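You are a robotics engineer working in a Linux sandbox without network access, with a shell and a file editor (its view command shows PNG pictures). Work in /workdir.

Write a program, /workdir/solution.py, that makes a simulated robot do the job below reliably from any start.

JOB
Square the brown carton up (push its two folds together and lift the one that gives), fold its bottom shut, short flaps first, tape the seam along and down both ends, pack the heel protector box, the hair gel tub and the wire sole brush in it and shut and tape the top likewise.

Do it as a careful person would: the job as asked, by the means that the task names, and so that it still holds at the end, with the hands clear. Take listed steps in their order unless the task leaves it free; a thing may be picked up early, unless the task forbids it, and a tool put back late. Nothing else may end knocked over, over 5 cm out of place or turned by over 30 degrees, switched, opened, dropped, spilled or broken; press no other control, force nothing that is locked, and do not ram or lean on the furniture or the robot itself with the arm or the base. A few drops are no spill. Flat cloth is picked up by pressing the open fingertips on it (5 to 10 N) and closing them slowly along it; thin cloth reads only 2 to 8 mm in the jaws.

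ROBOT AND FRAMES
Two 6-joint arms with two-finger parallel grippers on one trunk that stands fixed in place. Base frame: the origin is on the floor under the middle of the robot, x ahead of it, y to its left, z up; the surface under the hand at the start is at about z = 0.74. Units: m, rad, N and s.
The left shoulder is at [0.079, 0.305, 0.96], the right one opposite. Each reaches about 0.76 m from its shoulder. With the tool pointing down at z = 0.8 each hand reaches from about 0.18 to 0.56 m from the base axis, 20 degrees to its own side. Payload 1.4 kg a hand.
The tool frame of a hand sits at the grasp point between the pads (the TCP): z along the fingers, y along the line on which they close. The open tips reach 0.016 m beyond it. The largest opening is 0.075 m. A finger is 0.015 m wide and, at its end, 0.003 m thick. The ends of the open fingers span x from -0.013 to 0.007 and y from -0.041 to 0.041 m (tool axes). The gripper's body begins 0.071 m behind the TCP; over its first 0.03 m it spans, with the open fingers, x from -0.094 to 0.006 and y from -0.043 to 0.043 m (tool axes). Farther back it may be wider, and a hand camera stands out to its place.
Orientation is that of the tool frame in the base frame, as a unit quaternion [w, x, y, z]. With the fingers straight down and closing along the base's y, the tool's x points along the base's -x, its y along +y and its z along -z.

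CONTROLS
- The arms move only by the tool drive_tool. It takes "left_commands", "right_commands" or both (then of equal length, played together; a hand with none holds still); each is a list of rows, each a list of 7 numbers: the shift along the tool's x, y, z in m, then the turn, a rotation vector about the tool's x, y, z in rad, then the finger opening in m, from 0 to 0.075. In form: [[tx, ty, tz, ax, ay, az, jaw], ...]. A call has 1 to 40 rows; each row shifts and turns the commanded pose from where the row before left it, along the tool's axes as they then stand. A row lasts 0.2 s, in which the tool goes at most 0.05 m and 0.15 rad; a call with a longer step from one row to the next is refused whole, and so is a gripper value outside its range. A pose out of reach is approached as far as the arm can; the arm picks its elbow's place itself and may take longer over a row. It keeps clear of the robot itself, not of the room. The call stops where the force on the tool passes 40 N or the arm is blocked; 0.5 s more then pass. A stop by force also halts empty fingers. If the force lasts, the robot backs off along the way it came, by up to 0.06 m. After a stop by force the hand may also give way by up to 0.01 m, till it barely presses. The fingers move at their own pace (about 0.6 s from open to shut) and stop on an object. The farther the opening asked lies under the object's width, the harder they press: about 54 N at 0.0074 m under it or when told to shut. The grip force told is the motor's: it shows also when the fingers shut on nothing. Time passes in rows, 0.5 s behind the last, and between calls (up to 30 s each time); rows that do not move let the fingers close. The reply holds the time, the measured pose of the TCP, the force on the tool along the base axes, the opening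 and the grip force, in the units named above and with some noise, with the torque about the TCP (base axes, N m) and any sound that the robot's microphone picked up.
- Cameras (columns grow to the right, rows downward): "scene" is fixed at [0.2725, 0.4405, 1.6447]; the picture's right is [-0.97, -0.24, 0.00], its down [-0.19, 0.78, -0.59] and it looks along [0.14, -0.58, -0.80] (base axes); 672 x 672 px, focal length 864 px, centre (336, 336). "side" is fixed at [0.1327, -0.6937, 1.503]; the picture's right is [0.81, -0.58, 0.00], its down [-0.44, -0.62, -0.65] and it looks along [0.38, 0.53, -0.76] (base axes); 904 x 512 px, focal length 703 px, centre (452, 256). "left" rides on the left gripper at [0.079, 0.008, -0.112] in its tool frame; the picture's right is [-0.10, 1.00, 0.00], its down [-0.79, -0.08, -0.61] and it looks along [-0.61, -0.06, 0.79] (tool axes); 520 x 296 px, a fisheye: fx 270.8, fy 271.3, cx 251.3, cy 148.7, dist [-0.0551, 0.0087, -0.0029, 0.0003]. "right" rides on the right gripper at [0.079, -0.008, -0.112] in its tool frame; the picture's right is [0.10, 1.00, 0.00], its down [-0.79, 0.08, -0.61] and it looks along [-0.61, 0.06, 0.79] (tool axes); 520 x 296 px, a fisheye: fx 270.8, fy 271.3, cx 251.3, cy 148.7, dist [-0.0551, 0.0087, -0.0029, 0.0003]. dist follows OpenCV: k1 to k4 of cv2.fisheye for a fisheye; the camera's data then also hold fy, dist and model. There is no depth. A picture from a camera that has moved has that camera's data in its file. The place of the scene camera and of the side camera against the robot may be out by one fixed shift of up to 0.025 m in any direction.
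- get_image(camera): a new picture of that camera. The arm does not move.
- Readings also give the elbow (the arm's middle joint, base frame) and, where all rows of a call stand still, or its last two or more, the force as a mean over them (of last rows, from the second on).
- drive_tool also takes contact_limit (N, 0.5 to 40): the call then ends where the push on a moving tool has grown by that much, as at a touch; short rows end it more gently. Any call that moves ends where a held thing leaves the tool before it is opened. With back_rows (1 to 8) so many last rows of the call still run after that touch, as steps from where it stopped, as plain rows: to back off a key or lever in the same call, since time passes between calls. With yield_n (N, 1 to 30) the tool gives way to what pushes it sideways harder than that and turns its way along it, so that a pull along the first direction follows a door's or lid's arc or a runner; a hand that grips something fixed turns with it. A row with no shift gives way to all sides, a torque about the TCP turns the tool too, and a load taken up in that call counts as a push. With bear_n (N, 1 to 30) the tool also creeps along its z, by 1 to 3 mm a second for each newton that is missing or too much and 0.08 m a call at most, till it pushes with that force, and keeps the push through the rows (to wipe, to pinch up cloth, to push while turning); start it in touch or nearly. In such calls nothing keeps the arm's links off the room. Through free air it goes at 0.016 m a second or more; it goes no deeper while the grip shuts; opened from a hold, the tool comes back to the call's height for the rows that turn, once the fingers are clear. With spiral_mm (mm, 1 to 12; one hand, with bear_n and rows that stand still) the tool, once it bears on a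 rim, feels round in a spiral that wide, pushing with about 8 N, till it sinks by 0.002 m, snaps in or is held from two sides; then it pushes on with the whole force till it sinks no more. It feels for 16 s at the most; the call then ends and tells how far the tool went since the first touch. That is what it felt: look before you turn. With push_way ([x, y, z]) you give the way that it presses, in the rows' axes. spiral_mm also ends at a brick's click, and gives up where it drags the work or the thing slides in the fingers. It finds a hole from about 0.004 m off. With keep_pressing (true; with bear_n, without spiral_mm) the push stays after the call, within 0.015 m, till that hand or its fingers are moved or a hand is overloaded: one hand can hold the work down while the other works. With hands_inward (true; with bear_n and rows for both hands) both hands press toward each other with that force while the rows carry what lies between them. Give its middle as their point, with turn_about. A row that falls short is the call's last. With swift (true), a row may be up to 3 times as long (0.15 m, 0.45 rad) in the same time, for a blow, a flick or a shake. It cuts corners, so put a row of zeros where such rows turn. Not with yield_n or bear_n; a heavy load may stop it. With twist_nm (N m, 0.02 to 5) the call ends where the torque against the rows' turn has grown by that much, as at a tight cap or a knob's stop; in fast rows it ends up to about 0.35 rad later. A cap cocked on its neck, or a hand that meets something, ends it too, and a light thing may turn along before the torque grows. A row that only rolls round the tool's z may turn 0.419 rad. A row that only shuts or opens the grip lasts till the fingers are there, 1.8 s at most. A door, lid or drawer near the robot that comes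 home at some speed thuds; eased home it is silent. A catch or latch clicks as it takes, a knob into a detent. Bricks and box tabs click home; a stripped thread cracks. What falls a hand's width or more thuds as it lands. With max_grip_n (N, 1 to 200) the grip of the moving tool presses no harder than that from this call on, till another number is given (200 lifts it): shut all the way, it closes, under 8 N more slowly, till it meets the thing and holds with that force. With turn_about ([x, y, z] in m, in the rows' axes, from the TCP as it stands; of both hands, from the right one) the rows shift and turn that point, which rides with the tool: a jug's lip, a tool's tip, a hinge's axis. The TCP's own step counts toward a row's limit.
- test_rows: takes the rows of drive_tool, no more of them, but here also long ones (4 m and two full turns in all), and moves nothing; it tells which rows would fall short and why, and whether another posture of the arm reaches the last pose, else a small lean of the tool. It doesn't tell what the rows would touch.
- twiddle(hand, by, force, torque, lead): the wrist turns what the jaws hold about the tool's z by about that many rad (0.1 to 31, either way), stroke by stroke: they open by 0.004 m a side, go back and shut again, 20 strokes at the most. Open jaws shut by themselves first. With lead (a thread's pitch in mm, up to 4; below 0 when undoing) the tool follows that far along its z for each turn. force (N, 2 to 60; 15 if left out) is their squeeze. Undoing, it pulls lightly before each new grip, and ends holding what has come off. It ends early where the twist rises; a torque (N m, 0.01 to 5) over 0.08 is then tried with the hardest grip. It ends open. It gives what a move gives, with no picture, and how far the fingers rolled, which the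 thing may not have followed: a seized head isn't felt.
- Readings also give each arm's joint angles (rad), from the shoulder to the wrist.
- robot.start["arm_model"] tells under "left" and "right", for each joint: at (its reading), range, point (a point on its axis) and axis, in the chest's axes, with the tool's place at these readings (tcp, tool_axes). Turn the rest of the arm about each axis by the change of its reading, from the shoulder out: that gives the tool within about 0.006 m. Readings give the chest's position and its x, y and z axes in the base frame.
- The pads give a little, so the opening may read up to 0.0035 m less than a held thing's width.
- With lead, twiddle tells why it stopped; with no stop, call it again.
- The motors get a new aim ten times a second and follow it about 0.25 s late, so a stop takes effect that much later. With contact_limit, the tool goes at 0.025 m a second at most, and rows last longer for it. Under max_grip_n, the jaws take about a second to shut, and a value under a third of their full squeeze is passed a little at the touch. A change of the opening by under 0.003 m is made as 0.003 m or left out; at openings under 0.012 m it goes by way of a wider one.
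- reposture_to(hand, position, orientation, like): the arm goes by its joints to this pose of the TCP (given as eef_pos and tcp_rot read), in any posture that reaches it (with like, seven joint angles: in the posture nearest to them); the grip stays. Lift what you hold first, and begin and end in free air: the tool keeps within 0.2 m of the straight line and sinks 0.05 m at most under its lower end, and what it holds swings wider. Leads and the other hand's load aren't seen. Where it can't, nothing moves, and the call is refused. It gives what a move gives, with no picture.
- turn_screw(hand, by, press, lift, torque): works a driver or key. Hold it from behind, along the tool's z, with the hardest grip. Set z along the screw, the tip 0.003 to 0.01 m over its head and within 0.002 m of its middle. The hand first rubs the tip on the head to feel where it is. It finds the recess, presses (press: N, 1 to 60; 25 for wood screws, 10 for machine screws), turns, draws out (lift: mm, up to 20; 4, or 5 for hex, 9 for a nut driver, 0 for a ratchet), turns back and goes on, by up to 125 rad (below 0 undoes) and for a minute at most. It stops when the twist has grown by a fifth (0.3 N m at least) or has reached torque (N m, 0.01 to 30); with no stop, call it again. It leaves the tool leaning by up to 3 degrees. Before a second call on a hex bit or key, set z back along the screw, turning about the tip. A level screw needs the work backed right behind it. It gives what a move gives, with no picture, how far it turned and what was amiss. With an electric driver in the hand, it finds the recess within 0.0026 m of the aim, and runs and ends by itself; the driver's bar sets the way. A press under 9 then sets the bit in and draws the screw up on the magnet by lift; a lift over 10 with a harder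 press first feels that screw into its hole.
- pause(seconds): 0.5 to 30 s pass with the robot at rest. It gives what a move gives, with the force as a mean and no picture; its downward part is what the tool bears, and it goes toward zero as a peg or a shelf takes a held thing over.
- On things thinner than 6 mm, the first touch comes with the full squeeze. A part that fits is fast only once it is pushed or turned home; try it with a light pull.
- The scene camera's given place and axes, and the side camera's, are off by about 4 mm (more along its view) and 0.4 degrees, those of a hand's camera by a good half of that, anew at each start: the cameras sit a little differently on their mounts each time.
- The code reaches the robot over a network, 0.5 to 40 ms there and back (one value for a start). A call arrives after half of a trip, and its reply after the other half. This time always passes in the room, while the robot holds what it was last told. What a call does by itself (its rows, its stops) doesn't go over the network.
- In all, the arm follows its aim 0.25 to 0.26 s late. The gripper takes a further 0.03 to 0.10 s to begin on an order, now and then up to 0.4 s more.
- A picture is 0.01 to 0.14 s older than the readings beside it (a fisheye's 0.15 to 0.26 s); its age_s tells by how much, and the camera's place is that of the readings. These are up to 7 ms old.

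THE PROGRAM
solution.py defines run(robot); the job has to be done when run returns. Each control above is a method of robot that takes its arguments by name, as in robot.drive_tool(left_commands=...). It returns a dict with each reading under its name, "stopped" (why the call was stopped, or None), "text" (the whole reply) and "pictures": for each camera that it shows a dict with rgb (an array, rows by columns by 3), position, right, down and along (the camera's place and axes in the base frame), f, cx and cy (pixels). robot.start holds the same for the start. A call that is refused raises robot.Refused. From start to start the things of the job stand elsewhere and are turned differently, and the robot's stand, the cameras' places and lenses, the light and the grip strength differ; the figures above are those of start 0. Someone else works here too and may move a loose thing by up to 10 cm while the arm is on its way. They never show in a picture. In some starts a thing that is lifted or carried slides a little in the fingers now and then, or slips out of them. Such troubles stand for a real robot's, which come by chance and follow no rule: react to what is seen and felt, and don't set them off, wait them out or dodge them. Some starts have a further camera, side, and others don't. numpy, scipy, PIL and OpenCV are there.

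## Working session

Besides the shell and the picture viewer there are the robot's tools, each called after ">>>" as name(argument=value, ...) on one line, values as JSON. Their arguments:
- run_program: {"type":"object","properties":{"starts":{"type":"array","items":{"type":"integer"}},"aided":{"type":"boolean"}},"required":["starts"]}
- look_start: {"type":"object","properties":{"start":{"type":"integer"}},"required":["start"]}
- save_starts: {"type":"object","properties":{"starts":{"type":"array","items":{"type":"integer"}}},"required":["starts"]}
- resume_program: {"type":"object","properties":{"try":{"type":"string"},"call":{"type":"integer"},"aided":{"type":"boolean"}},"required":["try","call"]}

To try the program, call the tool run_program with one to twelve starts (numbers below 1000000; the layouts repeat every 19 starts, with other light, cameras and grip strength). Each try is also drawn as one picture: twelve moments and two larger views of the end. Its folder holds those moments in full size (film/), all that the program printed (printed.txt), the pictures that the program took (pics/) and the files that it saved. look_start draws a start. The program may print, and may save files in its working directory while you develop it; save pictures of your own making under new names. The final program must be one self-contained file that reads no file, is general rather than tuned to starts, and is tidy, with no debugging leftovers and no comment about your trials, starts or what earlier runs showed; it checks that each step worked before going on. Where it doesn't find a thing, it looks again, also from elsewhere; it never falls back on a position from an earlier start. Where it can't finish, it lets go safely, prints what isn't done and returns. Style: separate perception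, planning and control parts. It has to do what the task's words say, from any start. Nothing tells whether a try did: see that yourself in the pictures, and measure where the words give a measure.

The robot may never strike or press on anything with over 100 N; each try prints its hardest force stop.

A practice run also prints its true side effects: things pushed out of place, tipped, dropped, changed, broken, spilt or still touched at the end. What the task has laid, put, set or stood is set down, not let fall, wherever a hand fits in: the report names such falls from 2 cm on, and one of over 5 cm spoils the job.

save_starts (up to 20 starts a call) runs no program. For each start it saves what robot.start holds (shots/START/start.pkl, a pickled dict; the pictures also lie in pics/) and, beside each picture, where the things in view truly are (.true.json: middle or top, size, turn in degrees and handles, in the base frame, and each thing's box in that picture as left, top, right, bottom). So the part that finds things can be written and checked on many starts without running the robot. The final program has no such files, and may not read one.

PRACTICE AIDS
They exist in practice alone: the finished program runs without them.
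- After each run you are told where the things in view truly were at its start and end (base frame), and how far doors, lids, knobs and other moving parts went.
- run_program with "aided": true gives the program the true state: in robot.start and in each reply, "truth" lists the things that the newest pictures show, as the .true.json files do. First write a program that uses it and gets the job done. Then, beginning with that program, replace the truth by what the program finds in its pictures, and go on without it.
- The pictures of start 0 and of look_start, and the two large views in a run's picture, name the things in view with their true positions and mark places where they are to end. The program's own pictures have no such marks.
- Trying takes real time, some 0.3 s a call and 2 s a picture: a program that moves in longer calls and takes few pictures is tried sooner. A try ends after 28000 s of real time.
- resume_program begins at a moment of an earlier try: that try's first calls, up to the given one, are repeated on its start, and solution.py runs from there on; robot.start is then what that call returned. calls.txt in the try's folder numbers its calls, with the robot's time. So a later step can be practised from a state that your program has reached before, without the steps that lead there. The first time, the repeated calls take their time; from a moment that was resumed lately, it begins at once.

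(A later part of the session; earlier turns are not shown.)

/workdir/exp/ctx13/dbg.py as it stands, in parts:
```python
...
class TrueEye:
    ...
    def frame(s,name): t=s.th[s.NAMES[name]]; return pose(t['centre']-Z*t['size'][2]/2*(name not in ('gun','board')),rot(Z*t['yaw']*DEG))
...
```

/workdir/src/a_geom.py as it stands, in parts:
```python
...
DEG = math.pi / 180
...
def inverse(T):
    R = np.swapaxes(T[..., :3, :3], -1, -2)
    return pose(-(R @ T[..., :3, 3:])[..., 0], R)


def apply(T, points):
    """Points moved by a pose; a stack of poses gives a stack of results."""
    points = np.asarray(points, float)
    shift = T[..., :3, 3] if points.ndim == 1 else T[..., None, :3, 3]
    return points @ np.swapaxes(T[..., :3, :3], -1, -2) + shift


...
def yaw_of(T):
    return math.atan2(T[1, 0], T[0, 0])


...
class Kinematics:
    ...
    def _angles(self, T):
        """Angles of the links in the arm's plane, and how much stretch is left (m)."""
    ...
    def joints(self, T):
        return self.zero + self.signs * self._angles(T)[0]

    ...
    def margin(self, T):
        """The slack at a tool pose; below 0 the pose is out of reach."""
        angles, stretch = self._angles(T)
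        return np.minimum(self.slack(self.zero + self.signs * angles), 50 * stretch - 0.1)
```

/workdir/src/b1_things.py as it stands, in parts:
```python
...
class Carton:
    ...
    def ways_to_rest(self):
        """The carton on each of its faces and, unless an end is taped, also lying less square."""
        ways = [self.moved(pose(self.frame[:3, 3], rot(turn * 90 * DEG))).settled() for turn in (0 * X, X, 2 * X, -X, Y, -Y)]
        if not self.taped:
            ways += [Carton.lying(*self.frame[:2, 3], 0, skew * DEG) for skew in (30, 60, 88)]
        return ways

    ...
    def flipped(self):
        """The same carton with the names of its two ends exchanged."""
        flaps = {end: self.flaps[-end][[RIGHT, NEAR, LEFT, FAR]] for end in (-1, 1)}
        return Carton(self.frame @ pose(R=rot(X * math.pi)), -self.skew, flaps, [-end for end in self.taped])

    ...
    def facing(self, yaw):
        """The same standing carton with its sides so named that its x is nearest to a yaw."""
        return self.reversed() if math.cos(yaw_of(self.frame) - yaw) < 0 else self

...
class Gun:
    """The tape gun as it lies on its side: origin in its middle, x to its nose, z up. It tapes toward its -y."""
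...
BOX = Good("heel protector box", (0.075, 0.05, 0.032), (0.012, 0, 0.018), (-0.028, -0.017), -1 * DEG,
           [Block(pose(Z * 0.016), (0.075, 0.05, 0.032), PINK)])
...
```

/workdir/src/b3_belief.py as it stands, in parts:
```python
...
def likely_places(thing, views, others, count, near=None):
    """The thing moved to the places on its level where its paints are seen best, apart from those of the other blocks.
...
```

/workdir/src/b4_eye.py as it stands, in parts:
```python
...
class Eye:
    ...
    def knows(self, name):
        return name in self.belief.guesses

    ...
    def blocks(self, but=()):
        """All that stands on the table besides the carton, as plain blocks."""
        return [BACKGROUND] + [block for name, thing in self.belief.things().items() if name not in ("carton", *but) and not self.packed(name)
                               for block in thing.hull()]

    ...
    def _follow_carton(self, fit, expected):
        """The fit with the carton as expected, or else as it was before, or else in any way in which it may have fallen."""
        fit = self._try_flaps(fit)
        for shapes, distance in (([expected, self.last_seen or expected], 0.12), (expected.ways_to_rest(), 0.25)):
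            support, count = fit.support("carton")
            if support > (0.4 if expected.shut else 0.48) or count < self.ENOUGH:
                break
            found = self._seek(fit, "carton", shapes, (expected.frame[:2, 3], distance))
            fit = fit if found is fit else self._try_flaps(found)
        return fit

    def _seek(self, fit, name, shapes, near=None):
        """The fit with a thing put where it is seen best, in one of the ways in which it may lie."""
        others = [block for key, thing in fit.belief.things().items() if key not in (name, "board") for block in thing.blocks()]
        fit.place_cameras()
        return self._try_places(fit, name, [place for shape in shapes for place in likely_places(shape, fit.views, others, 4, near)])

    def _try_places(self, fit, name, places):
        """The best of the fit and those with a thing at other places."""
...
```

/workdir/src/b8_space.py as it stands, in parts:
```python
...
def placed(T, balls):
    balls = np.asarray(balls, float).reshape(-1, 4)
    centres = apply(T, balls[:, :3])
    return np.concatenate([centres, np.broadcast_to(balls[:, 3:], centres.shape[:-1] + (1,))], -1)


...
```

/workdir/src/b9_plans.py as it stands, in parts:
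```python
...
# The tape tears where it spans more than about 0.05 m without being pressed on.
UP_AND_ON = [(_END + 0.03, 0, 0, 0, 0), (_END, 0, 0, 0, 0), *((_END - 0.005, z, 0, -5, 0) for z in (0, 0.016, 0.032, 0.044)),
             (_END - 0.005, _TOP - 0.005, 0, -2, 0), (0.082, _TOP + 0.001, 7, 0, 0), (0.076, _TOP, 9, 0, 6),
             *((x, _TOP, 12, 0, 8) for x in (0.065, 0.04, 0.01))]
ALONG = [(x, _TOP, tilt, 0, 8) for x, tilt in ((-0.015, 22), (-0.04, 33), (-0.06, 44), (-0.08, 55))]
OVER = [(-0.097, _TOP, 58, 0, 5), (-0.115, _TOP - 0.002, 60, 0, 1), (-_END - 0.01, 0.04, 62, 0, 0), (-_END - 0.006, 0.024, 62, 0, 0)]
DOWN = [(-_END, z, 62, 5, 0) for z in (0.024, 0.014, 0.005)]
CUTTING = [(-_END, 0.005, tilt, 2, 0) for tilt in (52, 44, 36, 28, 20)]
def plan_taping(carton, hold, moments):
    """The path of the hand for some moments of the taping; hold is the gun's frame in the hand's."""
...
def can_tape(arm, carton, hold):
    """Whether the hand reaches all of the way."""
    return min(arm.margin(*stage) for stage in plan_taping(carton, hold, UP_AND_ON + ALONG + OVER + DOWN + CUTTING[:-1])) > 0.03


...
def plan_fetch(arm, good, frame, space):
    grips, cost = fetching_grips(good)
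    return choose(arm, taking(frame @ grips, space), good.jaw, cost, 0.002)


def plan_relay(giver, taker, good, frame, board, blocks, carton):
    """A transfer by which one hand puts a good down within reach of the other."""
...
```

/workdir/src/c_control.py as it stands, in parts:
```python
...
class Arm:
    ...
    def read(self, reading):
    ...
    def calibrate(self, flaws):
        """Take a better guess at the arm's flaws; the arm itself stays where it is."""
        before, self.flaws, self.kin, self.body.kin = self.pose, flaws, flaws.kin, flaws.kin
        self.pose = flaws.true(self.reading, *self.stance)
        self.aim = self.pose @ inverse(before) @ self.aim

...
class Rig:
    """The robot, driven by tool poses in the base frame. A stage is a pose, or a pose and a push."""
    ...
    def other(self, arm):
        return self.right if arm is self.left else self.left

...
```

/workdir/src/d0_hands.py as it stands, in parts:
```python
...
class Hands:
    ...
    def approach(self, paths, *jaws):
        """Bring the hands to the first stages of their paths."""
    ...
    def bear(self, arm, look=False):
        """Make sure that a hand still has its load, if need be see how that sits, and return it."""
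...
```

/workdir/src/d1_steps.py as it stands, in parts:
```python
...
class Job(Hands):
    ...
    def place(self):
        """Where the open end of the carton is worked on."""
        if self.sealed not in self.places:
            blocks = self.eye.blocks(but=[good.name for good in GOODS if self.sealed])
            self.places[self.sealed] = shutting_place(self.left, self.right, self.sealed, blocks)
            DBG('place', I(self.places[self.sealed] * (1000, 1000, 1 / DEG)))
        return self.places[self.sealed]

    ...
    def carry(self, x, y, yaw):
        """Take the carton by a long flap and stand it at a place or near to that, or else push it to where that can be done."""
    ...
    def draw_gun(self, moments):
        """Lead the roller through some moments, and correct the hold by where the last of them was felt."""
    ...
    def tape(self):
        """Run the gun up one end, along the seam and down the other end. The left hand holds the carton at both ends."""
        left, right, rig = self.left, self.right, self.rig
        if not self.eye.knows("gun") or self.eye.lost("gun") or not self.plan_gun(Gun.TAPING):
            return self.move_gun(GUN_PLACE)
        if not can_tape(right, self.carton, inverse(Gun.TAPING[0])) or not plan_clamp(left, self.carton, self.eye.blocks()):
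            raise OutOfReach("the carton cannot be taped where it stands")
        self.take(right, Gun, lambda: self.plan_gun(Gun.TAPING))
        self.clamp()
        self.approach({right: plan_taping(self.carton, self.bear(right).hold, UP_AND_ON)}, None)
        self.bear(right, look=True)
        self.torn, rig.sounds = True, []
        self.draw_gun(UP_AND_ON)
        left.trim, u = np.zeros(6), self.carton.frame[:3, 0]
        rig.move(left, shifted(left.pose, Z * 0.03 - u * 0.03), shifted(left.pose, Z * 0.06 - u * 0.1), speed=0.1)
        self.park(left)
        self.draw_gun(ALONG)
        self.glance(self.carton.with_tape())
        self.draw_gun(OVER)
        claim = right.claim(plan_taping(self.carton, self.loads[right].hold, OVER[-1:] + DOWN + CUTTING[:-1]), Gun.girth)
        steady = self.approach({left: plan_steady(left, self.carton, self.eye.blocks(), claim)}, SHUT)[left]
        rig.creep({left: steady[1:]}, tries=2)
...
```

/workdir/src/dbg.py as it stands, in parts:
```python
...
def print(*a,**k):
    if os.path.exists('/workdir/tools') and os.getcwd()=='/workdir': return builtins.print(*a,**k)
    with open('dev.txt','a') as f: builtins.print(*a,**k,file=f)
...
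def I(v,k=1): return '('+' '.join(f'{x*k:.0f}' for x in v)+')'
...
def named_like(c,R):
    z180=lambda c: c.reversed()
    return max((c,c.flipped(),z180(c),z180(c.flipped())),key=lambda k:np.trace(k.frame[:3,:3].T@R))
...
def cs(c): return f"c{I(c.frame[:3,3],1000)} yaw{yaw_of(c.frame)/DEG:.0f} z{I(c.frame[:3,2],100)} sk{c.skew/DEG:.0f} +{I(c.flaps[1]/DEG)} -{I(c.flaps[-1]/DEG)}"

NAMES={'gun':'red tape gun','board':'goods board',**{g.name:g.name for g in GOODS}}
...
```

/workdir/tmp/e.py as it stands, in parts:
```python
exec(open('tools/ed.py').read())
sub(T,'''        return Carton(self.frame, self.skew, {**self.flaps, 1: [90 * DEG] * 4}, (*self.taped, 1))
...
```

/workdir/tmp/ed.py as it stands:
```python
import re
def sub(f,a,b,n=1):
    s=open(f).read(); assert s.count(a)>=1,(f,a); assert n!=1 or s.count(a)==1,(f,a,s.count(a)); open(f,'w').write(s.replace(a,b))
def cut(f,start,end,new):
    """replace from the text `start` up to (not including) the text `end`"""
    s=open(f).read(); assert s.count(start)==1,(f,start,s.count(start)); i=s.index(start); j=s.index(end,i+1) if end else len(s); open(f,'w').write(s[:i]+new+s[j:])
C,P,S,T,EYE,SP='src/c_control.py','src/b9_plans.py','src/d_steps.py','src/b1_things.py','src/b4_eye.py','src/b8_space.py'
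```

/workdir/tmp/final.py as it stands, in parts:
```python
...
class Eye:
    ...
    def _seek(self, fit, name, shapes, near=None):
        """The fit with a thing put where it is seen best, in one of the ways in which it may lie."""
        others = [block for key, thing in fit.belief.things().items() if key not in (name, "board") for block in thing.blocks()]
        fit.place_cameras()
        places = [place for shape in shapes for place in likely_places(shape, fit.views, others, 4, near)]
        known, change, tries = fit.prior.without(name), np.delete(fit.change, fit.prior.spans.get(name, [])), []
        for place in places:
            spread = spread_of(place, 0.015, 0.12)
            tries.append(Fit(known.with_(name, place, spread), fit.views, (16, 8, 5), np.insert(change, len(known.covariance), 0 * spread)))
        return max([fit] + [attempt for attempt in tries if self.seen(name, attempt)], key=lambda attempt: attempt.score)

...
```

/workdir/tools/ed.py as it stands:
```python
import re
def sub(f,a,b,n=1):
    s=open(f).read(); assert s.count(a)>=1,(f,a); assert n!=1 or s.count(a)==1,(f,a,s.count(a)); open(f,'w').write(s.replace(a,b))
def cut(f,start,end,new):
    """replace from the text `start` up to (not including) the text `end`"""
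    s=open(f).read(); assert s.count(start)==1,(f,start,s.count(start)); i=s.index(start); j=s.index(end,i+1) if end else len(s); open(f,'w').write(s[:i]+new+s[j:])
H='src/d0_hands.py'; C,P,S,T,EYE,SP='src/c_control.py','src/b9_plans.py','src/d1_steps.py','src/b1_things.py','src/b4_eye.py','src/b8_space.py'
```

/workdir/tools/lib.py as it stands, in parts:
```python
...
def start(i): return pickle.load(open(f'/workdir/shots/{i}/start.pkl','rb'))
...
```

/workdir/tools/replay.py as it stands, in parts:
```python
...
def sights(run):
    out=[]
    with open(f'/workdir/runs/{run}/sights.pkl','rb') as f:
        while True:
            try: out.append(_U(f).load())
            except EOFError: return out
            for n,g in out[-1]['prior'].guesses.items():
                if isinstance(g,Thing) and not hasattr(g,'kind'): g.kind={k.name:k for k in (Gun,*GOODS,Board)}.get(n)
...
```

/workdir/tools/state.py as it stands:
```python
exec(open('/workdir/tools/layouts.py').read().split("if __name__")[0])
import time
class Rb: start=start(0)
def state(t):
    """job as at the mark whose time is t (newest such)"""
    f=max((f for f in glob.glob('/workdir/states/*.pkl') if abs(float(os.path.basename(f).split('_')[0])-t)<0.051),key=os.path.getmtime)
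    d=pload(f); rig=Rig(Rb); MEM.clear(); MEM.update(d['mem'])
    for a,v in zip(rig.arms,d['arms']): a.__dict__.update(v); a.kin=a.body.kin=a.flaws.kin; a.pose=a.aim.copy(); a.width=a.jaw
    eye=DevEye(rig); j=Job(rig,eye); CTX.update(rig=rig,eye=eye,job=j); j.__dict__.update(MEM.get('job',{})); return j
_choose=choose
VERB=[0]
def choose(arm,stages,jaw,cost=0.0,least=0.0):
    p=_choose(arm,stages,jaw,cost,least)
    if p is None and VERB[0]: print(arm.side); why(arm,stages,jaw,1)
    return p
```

View /workdir/tmp/a.png

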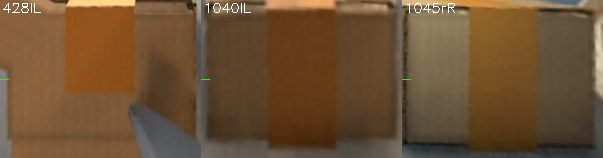

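```bash
cd /workdir && sed -n 1,70p src/b9_plans.py | cut -c1-170; grep -n "TAPING\b" src/b1_things.py | cut -c1-220; grep -n "def margin" -B1 -A14 src/a_geom.py | cut -c1-200; sed -n 216,246p src/dbg.py | cut -c1-260
```

```text
# =============================================================================
# Planning: how to hold the hand
# =============================================================================

def spread_turns():
    """Tool axes spread evenly over all ways in which the fingers point down or level."""
    out = []
    for slant in np.arange(0, 100, 9) * DEG:
        for heading in np.linspace(0, 2 * math.pi, max(1, round(36 * math.sin(slant))), endpoint=False):
            lean = rot(vec(math.sin(heading), -math.cos(heading), 0) * slant)
            out += [lean @ hand(roll) for roll in np.arange(-180, 180, 15) * DEG]
    return np.array(out)


TURNS = spread_turns()
TIP = vec(-0.003, 0, 0.016)  # the middle of the ends of the fingers
CAMERA = vec(0.079, 0, -0.112)
OPEN, SHUT, PINCH_JAW = 0.075, 0.0, 0.05
ALL = object()


def turns_about(y, slants=np.arange(-90, 91, 5) * DEG):
    """Tool axes for fingers that close along a level line, either way round."""
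    return np.concatenate([rot(np.outer(slants, y)) @ axes(-Z, y * sign) for sign in (1, -1)])


def touching(point, normal, turns, jaw=0.0):
    """Tool poses whose fingertips just touch a face over one of its points."""
    proud = np.abs(normal @ turns)[..., :2] @ vec(0.007, jaw / 2 + 0.003)
    return pose(point + proud[..., None] * normal - turns @ TIP, turns)


class Stage:
    """One moment of a move: the poses to choose from, the push to exert and what stands round the arm."""

    def __init__(self, poses, space, push=np.zeros(3)):
        self.poses, self.space, self.push = poses, space, push


def choose(arm, stages, jaw, cost=0.0, least=0.0):
    """The pick among the stages' poses that leaves most reach and room, as a path; None where there is none."""
    margin = np.min([arm.kin.margin(s.poses) for s in stages], 0)
    able = np.flatnonzero((margin > 0.05) & np.isfinite(cost))
    if not len(able):
        return None
    margin = np.min([arm.margin(s.poses[able], s.push) for s in stages], 0)
    score = np.where(margin > 0.05, 3 * np.minimum(margin, 0.3), -np.inf) - np.broadcast_to(cost, len(stages[0].poses))[able]
    order = np.argsort(-score)[:2000]
    able, score, held = able[order], score[order], arm.held(jaw)
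    room = np.min([s.space.room(arm.body, held, *arm.give(s.poses[able], s.push)) for s in stages], 0)
    score = np.where(room >= least, score + 75 * np.minimum(room, 0.02), -np.inf)
    best = int(score.argmax())
    arm.note = (round(float(margin[order][best]), 2), round(float(room[best]), 4), round(float(room.max()), 4))
    return [(s.poses[able[best]], s.push) for s in stages] if np.isfinite(score[best]) else None


def around(blocks, carton=None, touched=(), claim=None, floors=()):
    """The blocks, the trunk and the carton as obstacles; fingertips may touch the table, the floors and the panels named."""
    panels = carton.panels() if carton else {}
    touched = panels if touched is ALL else touched
    return Obstacles([*blocks, *TRUNK, *(b for k, b in panels.items() if k not in touched)], claim,
                     [TABLE_TOP, *floors, *(panels[k] for k in touched)])


def clearance(carton, blocks):
    """How far the carton's panels stay from the blocks."""
    grid = np.array([(x, 0, z) for x in (-1, -0.5, 0, 0.5, 1) for z in (-1, 0, 1)])
    points = np.vstack([apply(panel.frame, grid * panel.half) for panel in carton.panels().values()])
209:    TAPING = pose([(-0.048, -0.0177, -0.002)], rot(-Y * 15 * DEG) @ hand(math.pi))
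189-
190:    def margin(self, T):
191-        """The slack at a tool pose; below 0 the pose is out of reach."""
192-        angles, stretch = self._angles(T)
193-        return np.minimum(self.slack(self.zero + self.signs * angles), 50 * stretch - 0.1)
def DBG(*a): print(*a)
def MARK():
    j=CTX['job']; MEM['job']={k:v for k,v in j.__dict__.items() if k in ('homes','surveyed','torn','squeezes','stowed','places','sealed')}
    if not j.loads and MEM.get('at')!=(CTX['rig'].robot.n,MEM.get('k')): CTX['eye'].save(); MEM['at']=(CTX['rig'].robot.n+1,MEM.get('k')); mark(CTX['rig'])
def SKIP(): return MEM.get('k',0)
def PASSED():
    MEM['k']=SKIP()+1
    if SKIP()>=CTX.get('upto',99): raise SystemExit
def WHERE(e):
    import traceback
    print('   @t%s'%CTX['rig'].reply['time_s'],'>'.join(f.name for f in traceback.extract_tb(e.__traceback__) if f.name not in ('achieve','<lambda>','in_place')),'' if not isinstance(e,OutOfReach) else e)
    MEM['woes']=MEM.get('woes',0)+1; CTX['woes']=CTX.get('woes',0)+1
    if CTX['woes']>CTX.get('most',99): raise SystemExit
def SHOW(tag):
    rig=CTX['rig']; th=things(rig.reply)
    c=true_carton(th); old=CTX['eye'].carton
    if c is not None and old is not None: c=named_like(c,CTX.get('R',old.frame[:3,:3])); CTX['R']=c.frame[:3,:3]
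    print(f'[{tag}]',cs(c).replace('z(0 0 100)','').replace('-0 ','0 ').replace('-0)','0)').replace('z(0 0 100)','').split(' -(')[0] if c else '?')
def get_job(robot):
    rig=get_rig(robot); eye=DevEye(rig); j=Job(rig,eye); CTX.update(rig=rig,eye=eye,job=j); j.__dict__.update(MEM.get('job',{}))
    if 'eye' in MEM: eye.look()
    return j
def ROLLER():
    R=CTX['rig'].right; c=CTX['eye'].carton
    print(I((apply(R.pose,R.point)-apply(R.aim,R.point))@c.frame[:3,:3],1000)+I(R.force@c.frame[:3,:3]),end=' ')
def GOOD(g):
    t=CTX['eye'].th.get(g.name); c=CTX['eye'].carton
    print('   good',(I(apply(inverse(c.frame),t['centre'])+Z*(0.0446-g.size[2]/2),1000),round(wrap(t['yaw']*DEG-yaw_of(c.frame))/DEG),t.get('tilt')) if t else '?')
V2=[0]
def DBG2(*a):
    if V2[0]: print('   ',*a)
```

```bash
cd /workdir && cat > tmp/tm.py <<'EOF'
exec(open('/workdir/tools/replay.py').read().split("if __name__")[0])
rig=Rig(Rb); R=rig.right
M=UP_AND_ON + ALONG + OVER + DOWN + CUTTING[:-1]
for run in sys.argv[1:]:
    SS=[d for d in sights(run) if d['held']=='gun']
    d=SS[-1]; fl=d['prior'].guesses['right']; R.calibrate(fl); R.carry()
    c=d['prior'].guesses['carton']; out=[]
    for cw in (0,1):
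        hold=inverse(Gun.TAPING[0])
        if cw: R.carry(placed(hold,Gun.balls),Gun.weight,apply(hold,Gun.heavy_at)); R.point=apply(hold,Gun.ROLLER)
        m=np.array([R.margin(*s) for s in plan_taping(c,hold,M)]); out.append(f"{m.min():.3f}@{m.argmin()} first {m[0]:.2f}")
    q=R.kin.joints(plan_taping(c,hold,M)[m.argmin()][0])
    print(run,I(fl.numbers[:6]/DEG),cs(c)[:26],out,I(q/DEG), f"stretch {R.kin._angles(plan_taping(c,hold,M)[0][0])[1]:.4f}")
print(I(R.kin.limits[:,0]/DEG),I(R.kin.limits[:,1]/DEG))
EOF
python3 tmp/tm.py 105_start22 105_start50 105_start45 105_start37 104_start33 104_start34 104_start35 104_start36 100_start24 100_start27 100_start28 100_start29; sed -n 160,193p src/a_geom.py | cut -c1-200
```

```text
105_start22 (0 0 -0 1 1 -3) c(470 -221 790) yaw-55 z(1 ['-0.011@16 first 0.60', '-0.015@16 first 0.58'] (67 38 151 -89 134 -47) stretch 0.1597
105_start50 (-1 -0 -1 2 -1 3) c(473 -221 789) yaw-55 z(2 ['0.269@22 first 0.63', '0.269@22 first 0.61'] (72 23 149 -73 141 -57) stretch 0.1593
105_start45 (0 0 0 0 0 1) c(428 -211 856) yaw-53 z(- ['0.466@22 first 0.56', '0.446@22 first 0.54'] (82 3 148 -47 147 -51) stretch 0.1560
105_start37 (-0 -0 1 -7 2 -3) c(443 -215 853) yaw-53 z(1 ['0.441@22 first 0.54', '0.450@22 first 0.52'] (72 5 149 -46 135 -51) stretch 0.1194
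104_start33 (-0 -0 0 -7 -0 2) c(470 -217 789) yaw-56 z(1 ['0.455@22 first 0.66', '0.455@22 first 0.64'] (67 27 143 -62 136 -56) stretch 0.1397
104_start34 (-0 0 0 -1 -0 0) c(477 -222 790) yaw-55 z(- ['0.334@22 first 0.62', '0.334@22 first 0.60'] (70 23 148 -69 138 -53) stretch 0.1475
104_start35 (-1 0 -1 2 -1 -2) c(468 -215 790) yaw-55 z(- ['0.316@22 first 0.64', '0.316@22 first 0.62'] (74 23 148 -70 142 -51) stretch 0.1637
104_start36 (0 -0 0 -1 1 -2) c(473 -217 790) yaw-55 z(- ['0.341@22 first 0.59', '0.341@22 first 0.57'] (70 23 148 -68 137 -51) stretch 0.1496
100_start24 (-1 -0 -0 1 -1 5) c(469 -220 788) yaw-54 z(- ['0.278@22 first 0.62', '0.278@22 first 0.60'] (73 24 149 -72 140 -59) stretch 0.1550
100_start27 (-1 -0 0 -4 -2 2) c(470 -216 790) yaw-55 z(- ['0.367@22 first 0.67', '0.367@22 first 0.65'] (69 26 146 -67 138 -57) stretch 0.1457
100_start28 (-0 -0 0 -2 -0 5) c(474 -215 790) yaw-54 z(2 ['0.352@22 first 0.64', '0.352@22 first 0.62'] (70 25 146 -68 137 -59) stretch 0.1471
100_start29 (-1 -0 0 4 -2 2) c(474 -217 789) yaw-55 z(0 ['0.261@22 first 0.64', '0.261@22 first 0.62'] (75 23 148 -73 144 -55) stretch 0.1685
(-148 -88 2 -88 2 -118) (173 118 175 88 178 118)
        weights = [(1, apply(frames[1], self.points[2]), 12), (2, apply(frames[2], self.points[3]), 5),
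                   (3, apply(frames[3], self.points[4]), 4), (5, apply(tool, (-0.01, 0, -0.11)), 9), (5, apply(tool, cargo_at), cargo)]
        return -sum(self.jacobian(q, point)[2] * (np.arange(6) <= link) * weight for link, point, weight in weights)

    def _angles(self, T):
        """Angles of the links in the arm's plane, and how much stretch is left (m)."""
        T = inverse(self.stand) @ T
        centre = apply(T, self.centre) - self.base * vec(1, 1, 0)
        heading = np.arctan2(centre[..., 1], centre[..., 0])
        local = rot(-heading[..., None] * Z) @ T[..., :3, :3]
        x, z = local[..., 0], local[..., 2]
        third = np.arctan2(z[..., 0], z[..., 2]) % (2 * math.pi)
        swing = np.arcsin(np.clip(z[..., 1], -1, 1))
        normal = np.cos(third)[..., None] * X - np.sin(third)[..., None] * Z
        roll = np.arctan2((np.cross(normal, x) * z).sum(-1), (normal * x).sum(-1))
        a, b, c = self.links
        r = np.hypot(centre[..., 0], centre[..., 1]) - self.shoulder[0] - c * np.sin(third)
        h = centre[..., 2] - self.shoulder[1] - c * np.cos(third)
        d = np.hypot(r, h)
        bend = np.arccos(np.clip((d * d - a * a - b * b) / (2 * a * b), -1, 1))
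        first = np.arctan2(r, h) - np.arctan2(b * np.sin(bend), a + b * np.cos(bend))
        return np.stack([heading, first, bend, wrap(third - first - bend), swing, roll], -1), a + b - d

    def joints(self, T):
        return self.zero + self.signs * self._angles(T)[0]

    def slack(self, q):
        """How far (rad) a posture is from the nearest joint limit, or from a straight elbow."""
        return np.minimum(np.minimum(q - self.limits[:, 0], self.limits[:, 1] - q).min(-1), q[..., 2] - 0.3)

    def margin(self, T):
        """The slack at a tool pose; below 0 the pose is out of reach."""
        angles, stretch = self._angles(T)
        return np.minimum(self.slack(self.zero + self.signs * angles), 50 * stretch - 0.1)
```

```bash
cd /workdir && cat >> tmp/tm.py <<'EOF'
for run in sys.argv[1:3]:
    d=[d for d in sights(run) if d['held']=='gun'][-1]; fl=d['prior'].guesses['right']; R.calibrate(fl); R.carry(); c=d['prior'].guesses['carton']
    print(run,cs(c),fl.kin.base,fl.kin.shoulder,np.round(fl.numbers[6:13],3))
    P=plan_taping(c,inverse(Gun.TAPING[0]),M)
    print([round(float(R.margin(*s)),2) for s in P])
    for k in (11,14,15,16,17,19,22): print(k,I(R.kin.joints(P[k][0])/DEG),I(P[k][0][:3,3],1000),I(P[k][0][:3,2],100))
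EOF
python3 tmp/tm.py 105_start22 105_start50 | tail -18; python3 - <<'EOF'
import pickle
for i in range(19):
    s=pickle.load(open(f'/workdir/shots/{i}/start.pkl','rb')); print(i,s['chest position'],end=' ')
EOF
```

```text
105_start22 c(470 -221 790) yaw-55 z(1 1 -100) sk0 +(90 90 90 90) -(90 90 90 90) [ 0.06   -0.3     0.9189] (np.float64(0.020002499843769533), np.float64(0.9598)) [ 0.001 -0.002  0.002 -0.001 -0.013  0.01   0.016]
[0.6, 0.64, 0.56, 0.56, 0.56, 0.56, 0.61, 0.72, 0.64, 0.55, 0.48, 0.41, 0.27, 0.2, 0.15, -0.01, -0.01, 0.02, 0.11, 0.17, 0.16, 0.2, 0.25, 0.4, 0.37, 0.36, 0.37]
11 (1 7 149 -50 61 -18) (473 -222 918) (83 50 -25)
14 (49 20 161 -79 114 -37) (377 -81 886) (90 40 -19)
15 (62 35 155 -89 129 -45) (349 -41 862) (92 37 -15)
16 (67 38 151 -89 134 -47) (336 -22 855) (92 37 -14)
17 (71 40 148 -87 138 -48) (323 -3 852) (92 36 -13)
19 (73 32 148 -78 140 -50) (316 5 885) (92 36 -12)
22 (72 26 149 -74 139 -51) (320 0 903) (92 36 -12)
105_start50 c(473 -221 789) yaw-55 z(2 -1 100) sk0 +(90 92 93 85) -(90 90 90 90) [ 0.0599 -0.3001  0.9192] (np.float64(0.019984243793548965), np.float64(0.9601)) [-0.001 -0.001  0.002 -0.002  0.001  0.009  0.019]
[0.63, 0.67, 0.59, 0.59, 0.59, 0.59, 0.64, 0.8, 0.84, 0.83, 0.77, 0.71, 0.57, 0.47, 0.41, 0.39, 0.44, 0.49, 0.47, 0.38, 0.37, 0.32, 0.27, 0.41, 0.39, 0.39, 0.4]
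11 (2 -11 132 -15 62 -23) (478 -224 1044) (82 51 -25)
14 (49 -15 149 -33 115 -43) (380 -84 1013) (89 41 -19)
15 (62 -4 150 -47 129 -52) (352 -45 990) (91 38 -15)
16 (67 1 149 -50 135 -54) (338 -25 983) (92 38 -14)
17 (71 6 147 -53 139 -55) (326 -7 977) (92 37 -13)
19 (73 18 148 -66 141 -57) (318 2 934) (92 37 -12)
22 (72 23 149 -73 141 -57) (321 -2 915) (92 37 -12)
0 [0.0001, 0.0001, 0.9598] 1 [-0.0001, -0.0002, 0.9602] 2 [-0.0, -0.0, 0.96] 3 [-0.0, 0.0001, 0.9599] 4 [-0.0001, 0.0001, 0.96] 5 [-0.0003, -0.0001, 0.96] 6 [-0.0, 0.0001, 0.9599] 7 [0.0, 0.0, 0.96] 8 [0.0001, 0.0, 0.9601] 9 [-0.0001, 0.0001, 0.9601] 10 [-0.0001, 0.0, 0.9601] 11 [0.0001, -0.0001, 0.96] 12 [0.0, -0.0, 0.9599] 13 [0.0001, -0.0001, 0.9601] 14 [0.0, 0.0, 0.96] 15 [0.0, 0.0001, 0.9599] 16 [0.0001, -0.0001, 0.9599] 17 [0.0001, 0.0001, 0.96] 18 [-0.0, -0.0, 0.9599] 
```

```bash
cd /workdir && sed -n '/^class Carton/,/^class Gun\|^class Kind\|^class Good/p' src/b1_things.py | cut -c1-170
```

```text
class Carton:
    """The carton: origin in its middle, x along the long walls, z from the bottom to the top.

    Sides 0 to 3 face +x, +y, -x and -y. The ends are -1 (bottom) and 1 (top). The skew is how far the short walls
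    are from square, a flap's angle counts inward from the plane of its wall, and taped lists the ends that are so.
    """

    LENGTH, WIDTH, CARD, FLAP = 0.2, 0.13, 0.0036, 0.066
    HINGE = (0.0443, 0.0482)  # from the middle to the flaps of a short and of a long wall

    def __init__(self, frame, skew=0.0, flaps=None, taped=()):
        self.frame, self.skew, self.taped = frame, skew, tuple(taped)
        self.flaps = {end: np.zeros(4) if flaps is None else np.array(flaps[end], float) for end in (-1, 1)}

    def moved(self, frame):
        return Carton(frame, self.skew, self.flaps, self.taped)

    def nudged(self, change):
        """The carton with its near wall moved by six numbers, its skew changed by the next and its flaps by the rest."""
        other = Carton(np.eye(4), self.skew + change[6], {-1: self.flaps[-1] + change[7:11], 1: self.flaps[1] + change[11:]}, self.taped)
        return other.moved(nudged(self.wall(NEAR), change) @ inverse(other.wall(NEAR)))

    def folded(self, angles):
        """The same carton with some of the flaps at its +z end, by side, at other angles."""
        other = self.moved(self.frame)
        for side, angle in angles.items():
            other.flaps[1][side] = angle
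        return other

    def sheared(self, frame, skew):
        """The same carton at another place and, unless tape keeps it square, at another skew."""
        return Carton(frame, self.skew if self.taped else skew, self.flaps, self.taped)

    def with_tape(self):
        """The same carton with its +z end shut and taped."""
        return Carton(self.frame, self.skew, {**self.flaps, 1: [90 * DEG] * 4}, {*self.taped, 1})

    def without_tape(self):
        """The same carton with the long flaps of its +z end sprung up."""
        return Carton(self.frame, self.skew, self.flaps, set(self.taped) - {1}).folded(dict.fromkeys((NEAR, FAR), SPRUNG))

    def way_of_tape(self):
        """Frames on the seam of the +z end and down both end walls: x along the tape, z outward."""
        top, end = self.HINGE[1] + self.CARD, self.LENGTH / 2 + self.CARD
        return [self.frame @ pose((x, 0, top)) for x in (-0.078, 0, 0.078)] + [
            self.frame @ pose((end * sign, 0, top - 0.026), rot(Y * sign * 90 * DEG)) for sign in (-1, 1)]

    @classmethod
    def lying(cls, x, y, yaw, skew=0.0):
        """The carton on its near wall, whose middle is at x and y, with the +z end to the right of its x."""
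        turn = rot(Z * yaw) @ rot(X * math.pi / 2)
        middle = vec(math.sin(skew), math.cos(skew), 0) * cls.WIDTH / 2 + Y * cls.CARD
        return cls(pose(vec(x, y, TABLE) + turn @ middle, turn), skew)

    def standing(self, x, y, yaw):
        """The same carton stood on its -z end."""
        return self.moved(pose((x, y, TABLE + self.HINGE[1] + (self.CARD if -1 in self.taped else self.FLAP)), rot(Z * yaw)))

    @property
    def shut(self):
        """Whether all flaps of the +z end are down."""
        return self.flaps[1].min() > 72 * DEG

    @property
    def height(self):
        """How far its lowest corner is over the table, leaving out the flaps of a carton that is about to lie on a wall."""
        bearing = [panel for (_, end), panel in self.panels().items() if abs(self.frame[2, 2]) > 0.2 or not end]
        return min(panel.frame[2, 3] - np.abs(panel.frame[2, :3]) @ panel.half for panel in bearing) - TABLE

    def holds(self, point):
        return bool((np.abs(apply(inverse(self.frame), point)) < (self.LENGTH / 2, self.WIDTH / 2, self.HINGE[1] + 0.01)).all())

    def settled(self):
        """The same carton at rest on the table, on the wall or the end that faces down."""
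        down = min([self.wall(side)[:3, 1] for side in range(4)] + [self.frame[:3, 2], -self.frame[:3, 2]], key=lambda way: way[2])
        level = self.moved(turn_about(self.frame[:3, 3], np.cross(down, -Z) / np.sinc(math.acos(min(1.0, -down[2])) / math.pi)) @ self.frame)
        return level.moved(shifted(level.frame, -Z * level.height))

    def ways_to_rest(self):
        """The carton on each of its faces and, unless an end is taped, also lying less square."""
        ways = [self.moved(pose(self.frame[:3, 3], rot(turn * 90 * DEG))).settled() for turn in (0 * X, X, 2 * X, -X, Y, -Y)]
        if not self.taped:
            ways += [Carton.lying(*self.frame[:2, 3], 0, skew * DEG) for skew in (30, 60, 88)]
        return ways

    @property
    def upright(self):
        return abs(self.frame[2, 2]) > 0.7

    @property
    def flat(self):
        return self.skew > 75 * DEG

    def flipped(self):
        """The same carton with the names of its two ends exchanged."""
        flaps = {end: self.flaps[-end][[RIGHT, NEAR, LEFT, FAR]] for end in (-1, 1)}
        return Carton(self.frame @ pose(R=rot(X * math.pi)), -self.skew, flaps, [-end for end in self.taped])

    def reversed(self):
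        """The same carton with the names of its opposite sides exchanged."""
        return Carton(self.frame @ pose(R=rot(Z * math.pi)), self.skew, {end: np.roll(self.flaps[end], 2) for end in (-1, 1)}, self.taped)

    def on_near_wall(self):
        """The same lying carton with its sides so named that it lies on the near one. An open sleeve leans toward its +x."""
        carton = self.flipped() if self.skew < 0 and not self.taped else self
        return carton.reversed() if carton.frame[2, 1] < 0 else carton

    def facing(self, yaw):
        """The same standing carton with its sides so named that its x is nearest to a yaw."""
        return self.reversed() if math.cos(yaw_of(self.frame) - yaw) < 0 else self

    @property
    def foot(self):
        """Of a lying carton: x, y and yaw of the wall that it lies on."""
        return (*self.wall(NEAR)[:2, 3], yaw_of(self.frame))

    def span(self, side):
        return self.LENGTH if side % 2 else self.WIDTH

    def wall(self, side, end=1):
        """A wall's frame: origin in the middle of its inner face, y outward, z toward that end."""
        sin, cos = math.sin(self.skew), math.cos(self.skew)
        sign = 1 if side < 2 else -1
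        x, y, out_x, out_y = sign * (vec(sin * self.WIDTH / 2, cos * self.WIDTH / 2, 0, 1) if side % 2 else vec(self.LENGTH / 2, 0, cos, -sin))
        return self.frame @ vec([end * out_y, out_x, 0, x], [-end * out_x, out_y, 0, y], [0, 0, end, 0], [0, 0, 0, 1])

    def flap(self, side, end, angle=None):
        """A flap's frame: origin in the middle of its hinge, y outward, z toward its free edge."""
        angle = self.flaps[end][side] if angle is None else angle
        sin, cos = math.sin(angle), math.cos(angle)
        return self.wall(side, end) @ vec([1, 0, 0, 0], [0, cos, -sin, 0], [0, sin, cos, self.HINGE[side % 2]], [0, 0, 0, 1])

    def panels(self):
        """The walls (side, 0) and the flaps (side, end) as blocks."""
        out = {}
        for side in range(4):
            out[side, 0] = Block(self.wall(side) @ pose(Y * self.CARD / 2),
                                 (self.span(side), self.CARD, 2 * self.HINGE[side % 2]), CARD)
            for end in (-1, 1):
                out[side, end] = Block(self.flap(side, end) @ pose((0, self.CARD / 2, self.FLAP / 2)),
                                       (self.span(side) - 0.005, self.CARD, self.FLAP), CARD)
        return out

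    def blocks(self):
        """The panels, and over each taped seam a patch of card that hides it."""
        return [*self.panels().values(), *(Block(self.frame @ pose(Z * end * (self.HINGE[1] + self.CARD)), (self.LENGTH, 0.07, 0.002), CARD)
                                           for end in self.taped)]


class Gun:
```

```bash
cd /workdir && python3 - <<'EOF'
exec(open('tools/ed.py').read())
sub(T,'''    @property
    def foot(self):''','''    def named_like(self, other):
        """The same carton with its ends and sides named as those of another that face the same ways, if both stand."""
        if not (self.upright and other.upright):
            return self
        return (self.flipped() if self.frame[2, 2] * other.frame[2, 2] < 0 else self).facing(yaw_of(other.frame))

    @property
    def foot(self):''')
sub(EYE,'''        return self._try_places(fit, name, [place for shape in shapes for place in likely_places(shape, fit.views, others, 4, near)])
''','''        places = [place for shape in shapes for place in likely_places(shape, fit.views, others, 4, near)]
        return self._try_places(fit, name, [place.named_like(shapes[0]) for place in places] if name == "carton" else places)
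''')
sub(EYE,"(expected.ways_to_rest(), 0.25))","([expected, *expected.ways_to_rest()], 0.25))")
sub(S,'''        self.torn, rig.sounds = True, []
        self.draw_gun(UP_AND_ON)
''','''        self.torn = True
        self.draw_gun(STICKING)
        rig.sounds = []
        self.draw_gun(UP_AND_ON)
''')
sub(S,"self.approach({right: plan_taping(self.carton, self.bear(right).hold, UP_AND_ON)}, None)","self.approach({right: plan_taping(self.carton, self.bear(right).hold, STICKING)}, None)")
sub(P,'''UP_AND_ON = [(_END + 0.03, 0, 0, 0, 0), (_END, 0, 0, 0, 0), *((_END - 0.005, z, 0, -5, 0) for z in (0, 0.016, 0.032, 0.044)),
             (_END - 0.005, _TOP - 0.005, 0, -2, 0), (0.082, _TOP + 0.001, 7, 0, 0), (0.076, _TOP, 9, 0, 6),
             *((x, _TOP, 12, 0, 8) for x in (0.065, 0.04, 0.01))]''','''STICKING = [(_END + 0.03, 0, 0, 0, 0), (_END, 0, 0, 0, 0), *((_END - 0.005, z, 0, -5, 0) for z in (0, 0.016))]
UP_AND_ON = [*((_END - 0.005, z, 0, -5, 0) for z in (0.032, 0.044)), (_END - 0.005, _TOP - 0.005, 0, -2, 0),
             (0.082, _TOP + 0.001, 7, 0, 0), (0.076, _TOP, 9, 0, 6), *((x, _TOP, 12, 0, 8) for x in (0.065, 0.04, 0.01))]''')
sub(P,"plan_taping(carton, hold, UP_AND_ON + ALONG + OVER + DOWN + CUTTING[:-1]))","plan_taping(carton, hold, STICKING + UP_AND_ON + ALONG + OVER + DOWN + CUTTING[:-1]))")
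EOF
grep -n "^<t5" runs/105_start37/dev.txt runs/105_start45/dev.txt | cut -c1-100; sed -n 155,164p src/dbg.py | cut -c1-300; sed -n '/^class Gun/,$p' src/b1_things.py | cut -c1-200 | grep -v '^$' | tail -42
```

```text
runs/105_start37/dev.txt:5:<t56.6 c61> Done: laying the tape gun ready
runs/105_start37/dev.txt:43:<t510.8 c454> place (470 -220 -55)
runs/105_start37/dev.txt:46:<t539.4 c478> Done: turning the carton over
runs/105_start37/dev.txt:51:<t550.4 c489>    @t550.4 pack>relay>first_plan no hand can take the heel
runs/105_start45/dev.txt:8:<t57.7 c57> Done: laying the tape gun ready
runs/105_start45/dev.txt:46:<t524.5 c464> Done: turning the carton over
runs/105_start45/dev.txt:51:<t535.2 c475>    @t535.2 pack>relay>first_plan no hand can take the heel
def why(arm,stages,jaw,k=3):
    """which stage, ball and block bind the best reachable candidates"""
    m=np.min([arm.margin(s.poses,s.push) for s in stages],0); ok=np.flatnonzero(m>0.05)
    if not len(ok): print('no reach; best',m.max(),[round(float(arm.margin(s.poses,s.push).max()),2) for s in stages]); return
    B=[arm.body.balls(arm.kin.joints(s.poses[ok]),arm.held(jaw)) for s in stages]
    room=np.array([s.space.room(arm.body,arm.held(jaw),*arm.give(s.poses[ok],s.push)) for s in stages])
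    for j in np.argsort(-room.min(0))[:k]:
        i=room[:,j].argmin(); d=stages[i].space.distances(B[i][j][2:]); w=np.unravel_index(d.argmin(),d.shape)
        print(' z',I(stages[i].poses[ok[j]][:3,2],100),'x',I(stages[i].poses[ok[j]][:3,0],100),'rooms',I(room[:,j],1000),'ball,block',int(w[0]),int(w[1]),I([d.min()],1000))

    parts = [Block(pose((-0.0905, -0.0177, 0)), (0.127, 0.022, 0.032), RED), Block(pose(ROLLER), (0.023, 0.023, 0.05), PLAIN, True),
             Block(pose((0.034, 0.008, 0)), (0.11, 0.11, 0.048), TAPE, True), Block(pose((0.034, 0.008, 0.001)), (0.076, 0.076, 0.048), RED, True),
             Block(pose((0.105, -0.0075, 0), rot(Z * -65 * DEG)), (0.09, 0.001, 0.048), TAPE)]
    hull = [Block(pose((-0.09, -0.0177, -0.007)), (0.13, 0.024, 0.044)), Block(pose((0.034, 0.008, 0)), (0.11, 0.11, 0.058)),
            Block(pose((0.11, -0.035, 0)), (0.09, 0.056, 0.058))]
    # The hand can take it in the first ways where it lies, but can tape with it only in the last.
    CARRYING = np.array([pose((-0.062, -0.0177, 0), hand(0, pitch * DEG)) for pitch in (-16, -8, 0, 10, 20, 30)])
    TAPING = pose([(-0.048, -0.0177, -0.002)], rot(-Y * 15 * DEG) @ hand(math.pi))
class Board:
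    """What the goods lie on."""
    name, level, fallen = "board", TABLE, False
    parts = hull = [Block(pose(Z * 0.004), (0.17, 0.22, 0.008), SLATE)]
class Good:
    """A thing to be packed: origin in the middle of its underside, x along its length.
    The fingertips take it at grip. In the carton they set it down at slot, with the hand leaning so far to the near side.
    """
    level, squeeze, weight, heavy_at = TABLE + 0.004, 12, 0.5, vec(0, 0, 0.01)
    def __init__(self, name, size, grip, slot, lean, parts, fallen=False):
        self.name, self.size, self.grip, self.slot, self.lean = name, vec(*size), vec(*grip), vec(*slot), lean
        self.parts, self.hull, self.fallen = parts, [Block(pose(Z * size[2] / 2), size)], fallen
        ways = 24 if math.isclose(size[0], size[1]) else 2
        self.alike = pose(R=rot(np.outer(np.arange(ways) * 2 * math.pi / ways, Z)))  # turns that leave its outline the same
        self.girth, self.jaw = size[1], min(0.075, size[1] + 0.026)
        reach = (size[0] - size[1]) / 2
        self.balls = np.array([(x, 0, size[2] / 2, 0.6 * max(size[1:])) for x in np.linspace(-reach, reach, 5)])
    def rolled(self, degrees):
        """The same good after a fall, in which it has rolled about its length. Where it is taller, it is gripped farther from its middle."""
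        turn = rot(X * degrees * DEG)
        size = np.abs(turn) @ self.size
        motion = pose(Z * size[2] / 2, turn) @ pose(-Z * self.size[2] / 2)
        grip = self.grip * (size[2] / self.size[2], 1, 1)
        return Good(self.name, size, grip, self.slot, self.lean, [part.moved(motion) for part in self.parts], True)
# Nothing tall may lie at the left end of the carton, where a flap is bent far in.
BOX = Good("heel protector box", (0.075, 0.05, 0.032), (0.012, 0, 0.018), (-0.028, -0.017), -1 * DEG,
           [Block(pose(Z * 0.016), (0.075, 0.05, 0.032), PINK)])
TUB = Good("hair gel tub", (0.054, 0.054, 0.037), (0, 0, 0.022), (0.062, -0.017), -2 * DEG,
           [Block(pose(Z * 0.0305), (0.054, 0.054, 0.012), BLUE, True), Block(pose(Z * 0.0125), (0.047, 0.047, 0.025), BLUE, True)])
BRUSH = Good("wire sole brush", (0.14, 0.03, 0.026), (0.02, 0, 0.003), (0.035, 0.037), 18 * DEG,
             [Block(pose((0.033, 0, 0.007)), (0.074, 0.029, 0.014), WOOD), Block(pose((0.04, 0, 0.015)), (0.052, 0.025, 0.01), BRISTLE),
              *(Block(pose((-0.036, 0.0045 * s, 0.007), rot(Z * 5.5 * DEG * s)), (0.067, 0.0135, 0.014), WOOD) for s in (1, -1))])
GOODS = (BOX, TUB, BRUSH)
FALLEN = {good.name: [good.rolled(degrees) for degrees in ways] for good, ways in zip(GOODS, ((0, 90), (0, 90, 180), (0, 90, 180, 270)))}
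```

```bash
cd /workdir && cat > tmp/rel.py <<'EOF'
exec(open('/workdir/tools/state.py').read())
for t in (539.4,524.5):
    j=state(t); e=j.eye
    print('--',t,cs(j.carton)[:30],{n[:4]:(I(e.frame(n)[:3,3],1000),round(yaw_of(e.frame(n))/DEG)) for n in e.NAMES[2:] if e.knows(n)})
    VERB[0]=1
    print('fetch',bool(j.plan_fetch(BOX)))
    for a in j.rig.arms:
        print('relay',a.side,bool(plan_relay(a,j.right,BOX,e.frame(BOX.name),e.board,e.blocks(but=(BOX.name,'board')),j.carton)))
EOF
python3 tmp/rel.py; sed -n 62,95p src/b8_space.py | cut -c1-190
```

```text
-- 539.4 c(473 -221 790) yaw-55 z(0 0 1 {'heel': ('(450 94 748)', 87), 'hair': ('(368 37 748)', -65), 'wire': ('(293 85 748)', 81), 'boar': ('(376 77 740)', -96)}
right
no reach; best -0.2636022329156278 [-0.22, -0.25, -0.26]
fetch False
relay left False
relay right False
-- 524.5 c(474 -220 791) yaw-54 z(0 1 1 {'heel': ('(441 9 748)', -168), 'hair': ('(365 73 748)', 128), 'wire': ('(392 159 748)', 6), 'boar': ('(404 76 740)', -171)}
right
no reach; best -0.053088039034937445 [-0.05, 0.33, 0.19]
fetch False
relay left False
relay right False
    p, q = a[..., :3], b[..., :3]
    squares = (p * p).sum(-1)[..., None] + (q * q).sum(-1)[..., None, :] - 2 * p @ np.swapaxes(q, -1, -2)
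    return (np.sqrt(np.maximum(squares, 0)) - a[..., :, None, 3] - b[..., None, :, 3]).min((-1, -2))


class Obstacles:
    """Blocks to keep clear of, blocks that the fingertips may touch, and perhaps the other arm's claim."""

    ARM_GAP = 0.006

    def __init__(self, blocks, claim=None, touched=()):
        self.count = len(blocks)
        blocks = [*blocks, *touched]
        back = inverse(np.array([b.frame for b in blocks]))
        self.turns, self.shifts = back[:, :3, :3].reshape(-1, 3).T, back[:, :3, 3].ravel()
        self.halves = np.array([b.half for b in blocks]).ravel()
        self.claim = claim

    def distances(self, balls):
        """Rows for the balls, columns for the blocks."""
        d = np.abs(balls[..., :3] @ self.turns + self.shifts) - self.halves
        x, y, z = d[..., 0::3], d[..., 1::3], d[..., 2::3]
        outside = np.sqrt(np.maximum(x, 0) ** 2 + np.maximum(y, 0) ** 2 + np.maximum(z, 0) ** 2)
        d = outside + np.minimum(np.maximum(np.maximum(x, y), z), 0) - balls[..., 3:]
        d[..., -Body.ENDS:, self.count:] = np.inf
        return d

    def room(self, body, held, q, give=0.0):
        """How far an arm stays from all this in a posture, in which its joints give way by so much."""
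        balls = body.balls(q, held)
        room = self.distances(balls[..., Body.FIXED:, :]).min((-1, -2))
        if self.claim is None:
            return room
        return np.minimum(room, np.minimum(apart(balls, self.claim[0]), apart(body.reckoned(q + give, held), self.claim[1])) - self.ARM_GAP)
```

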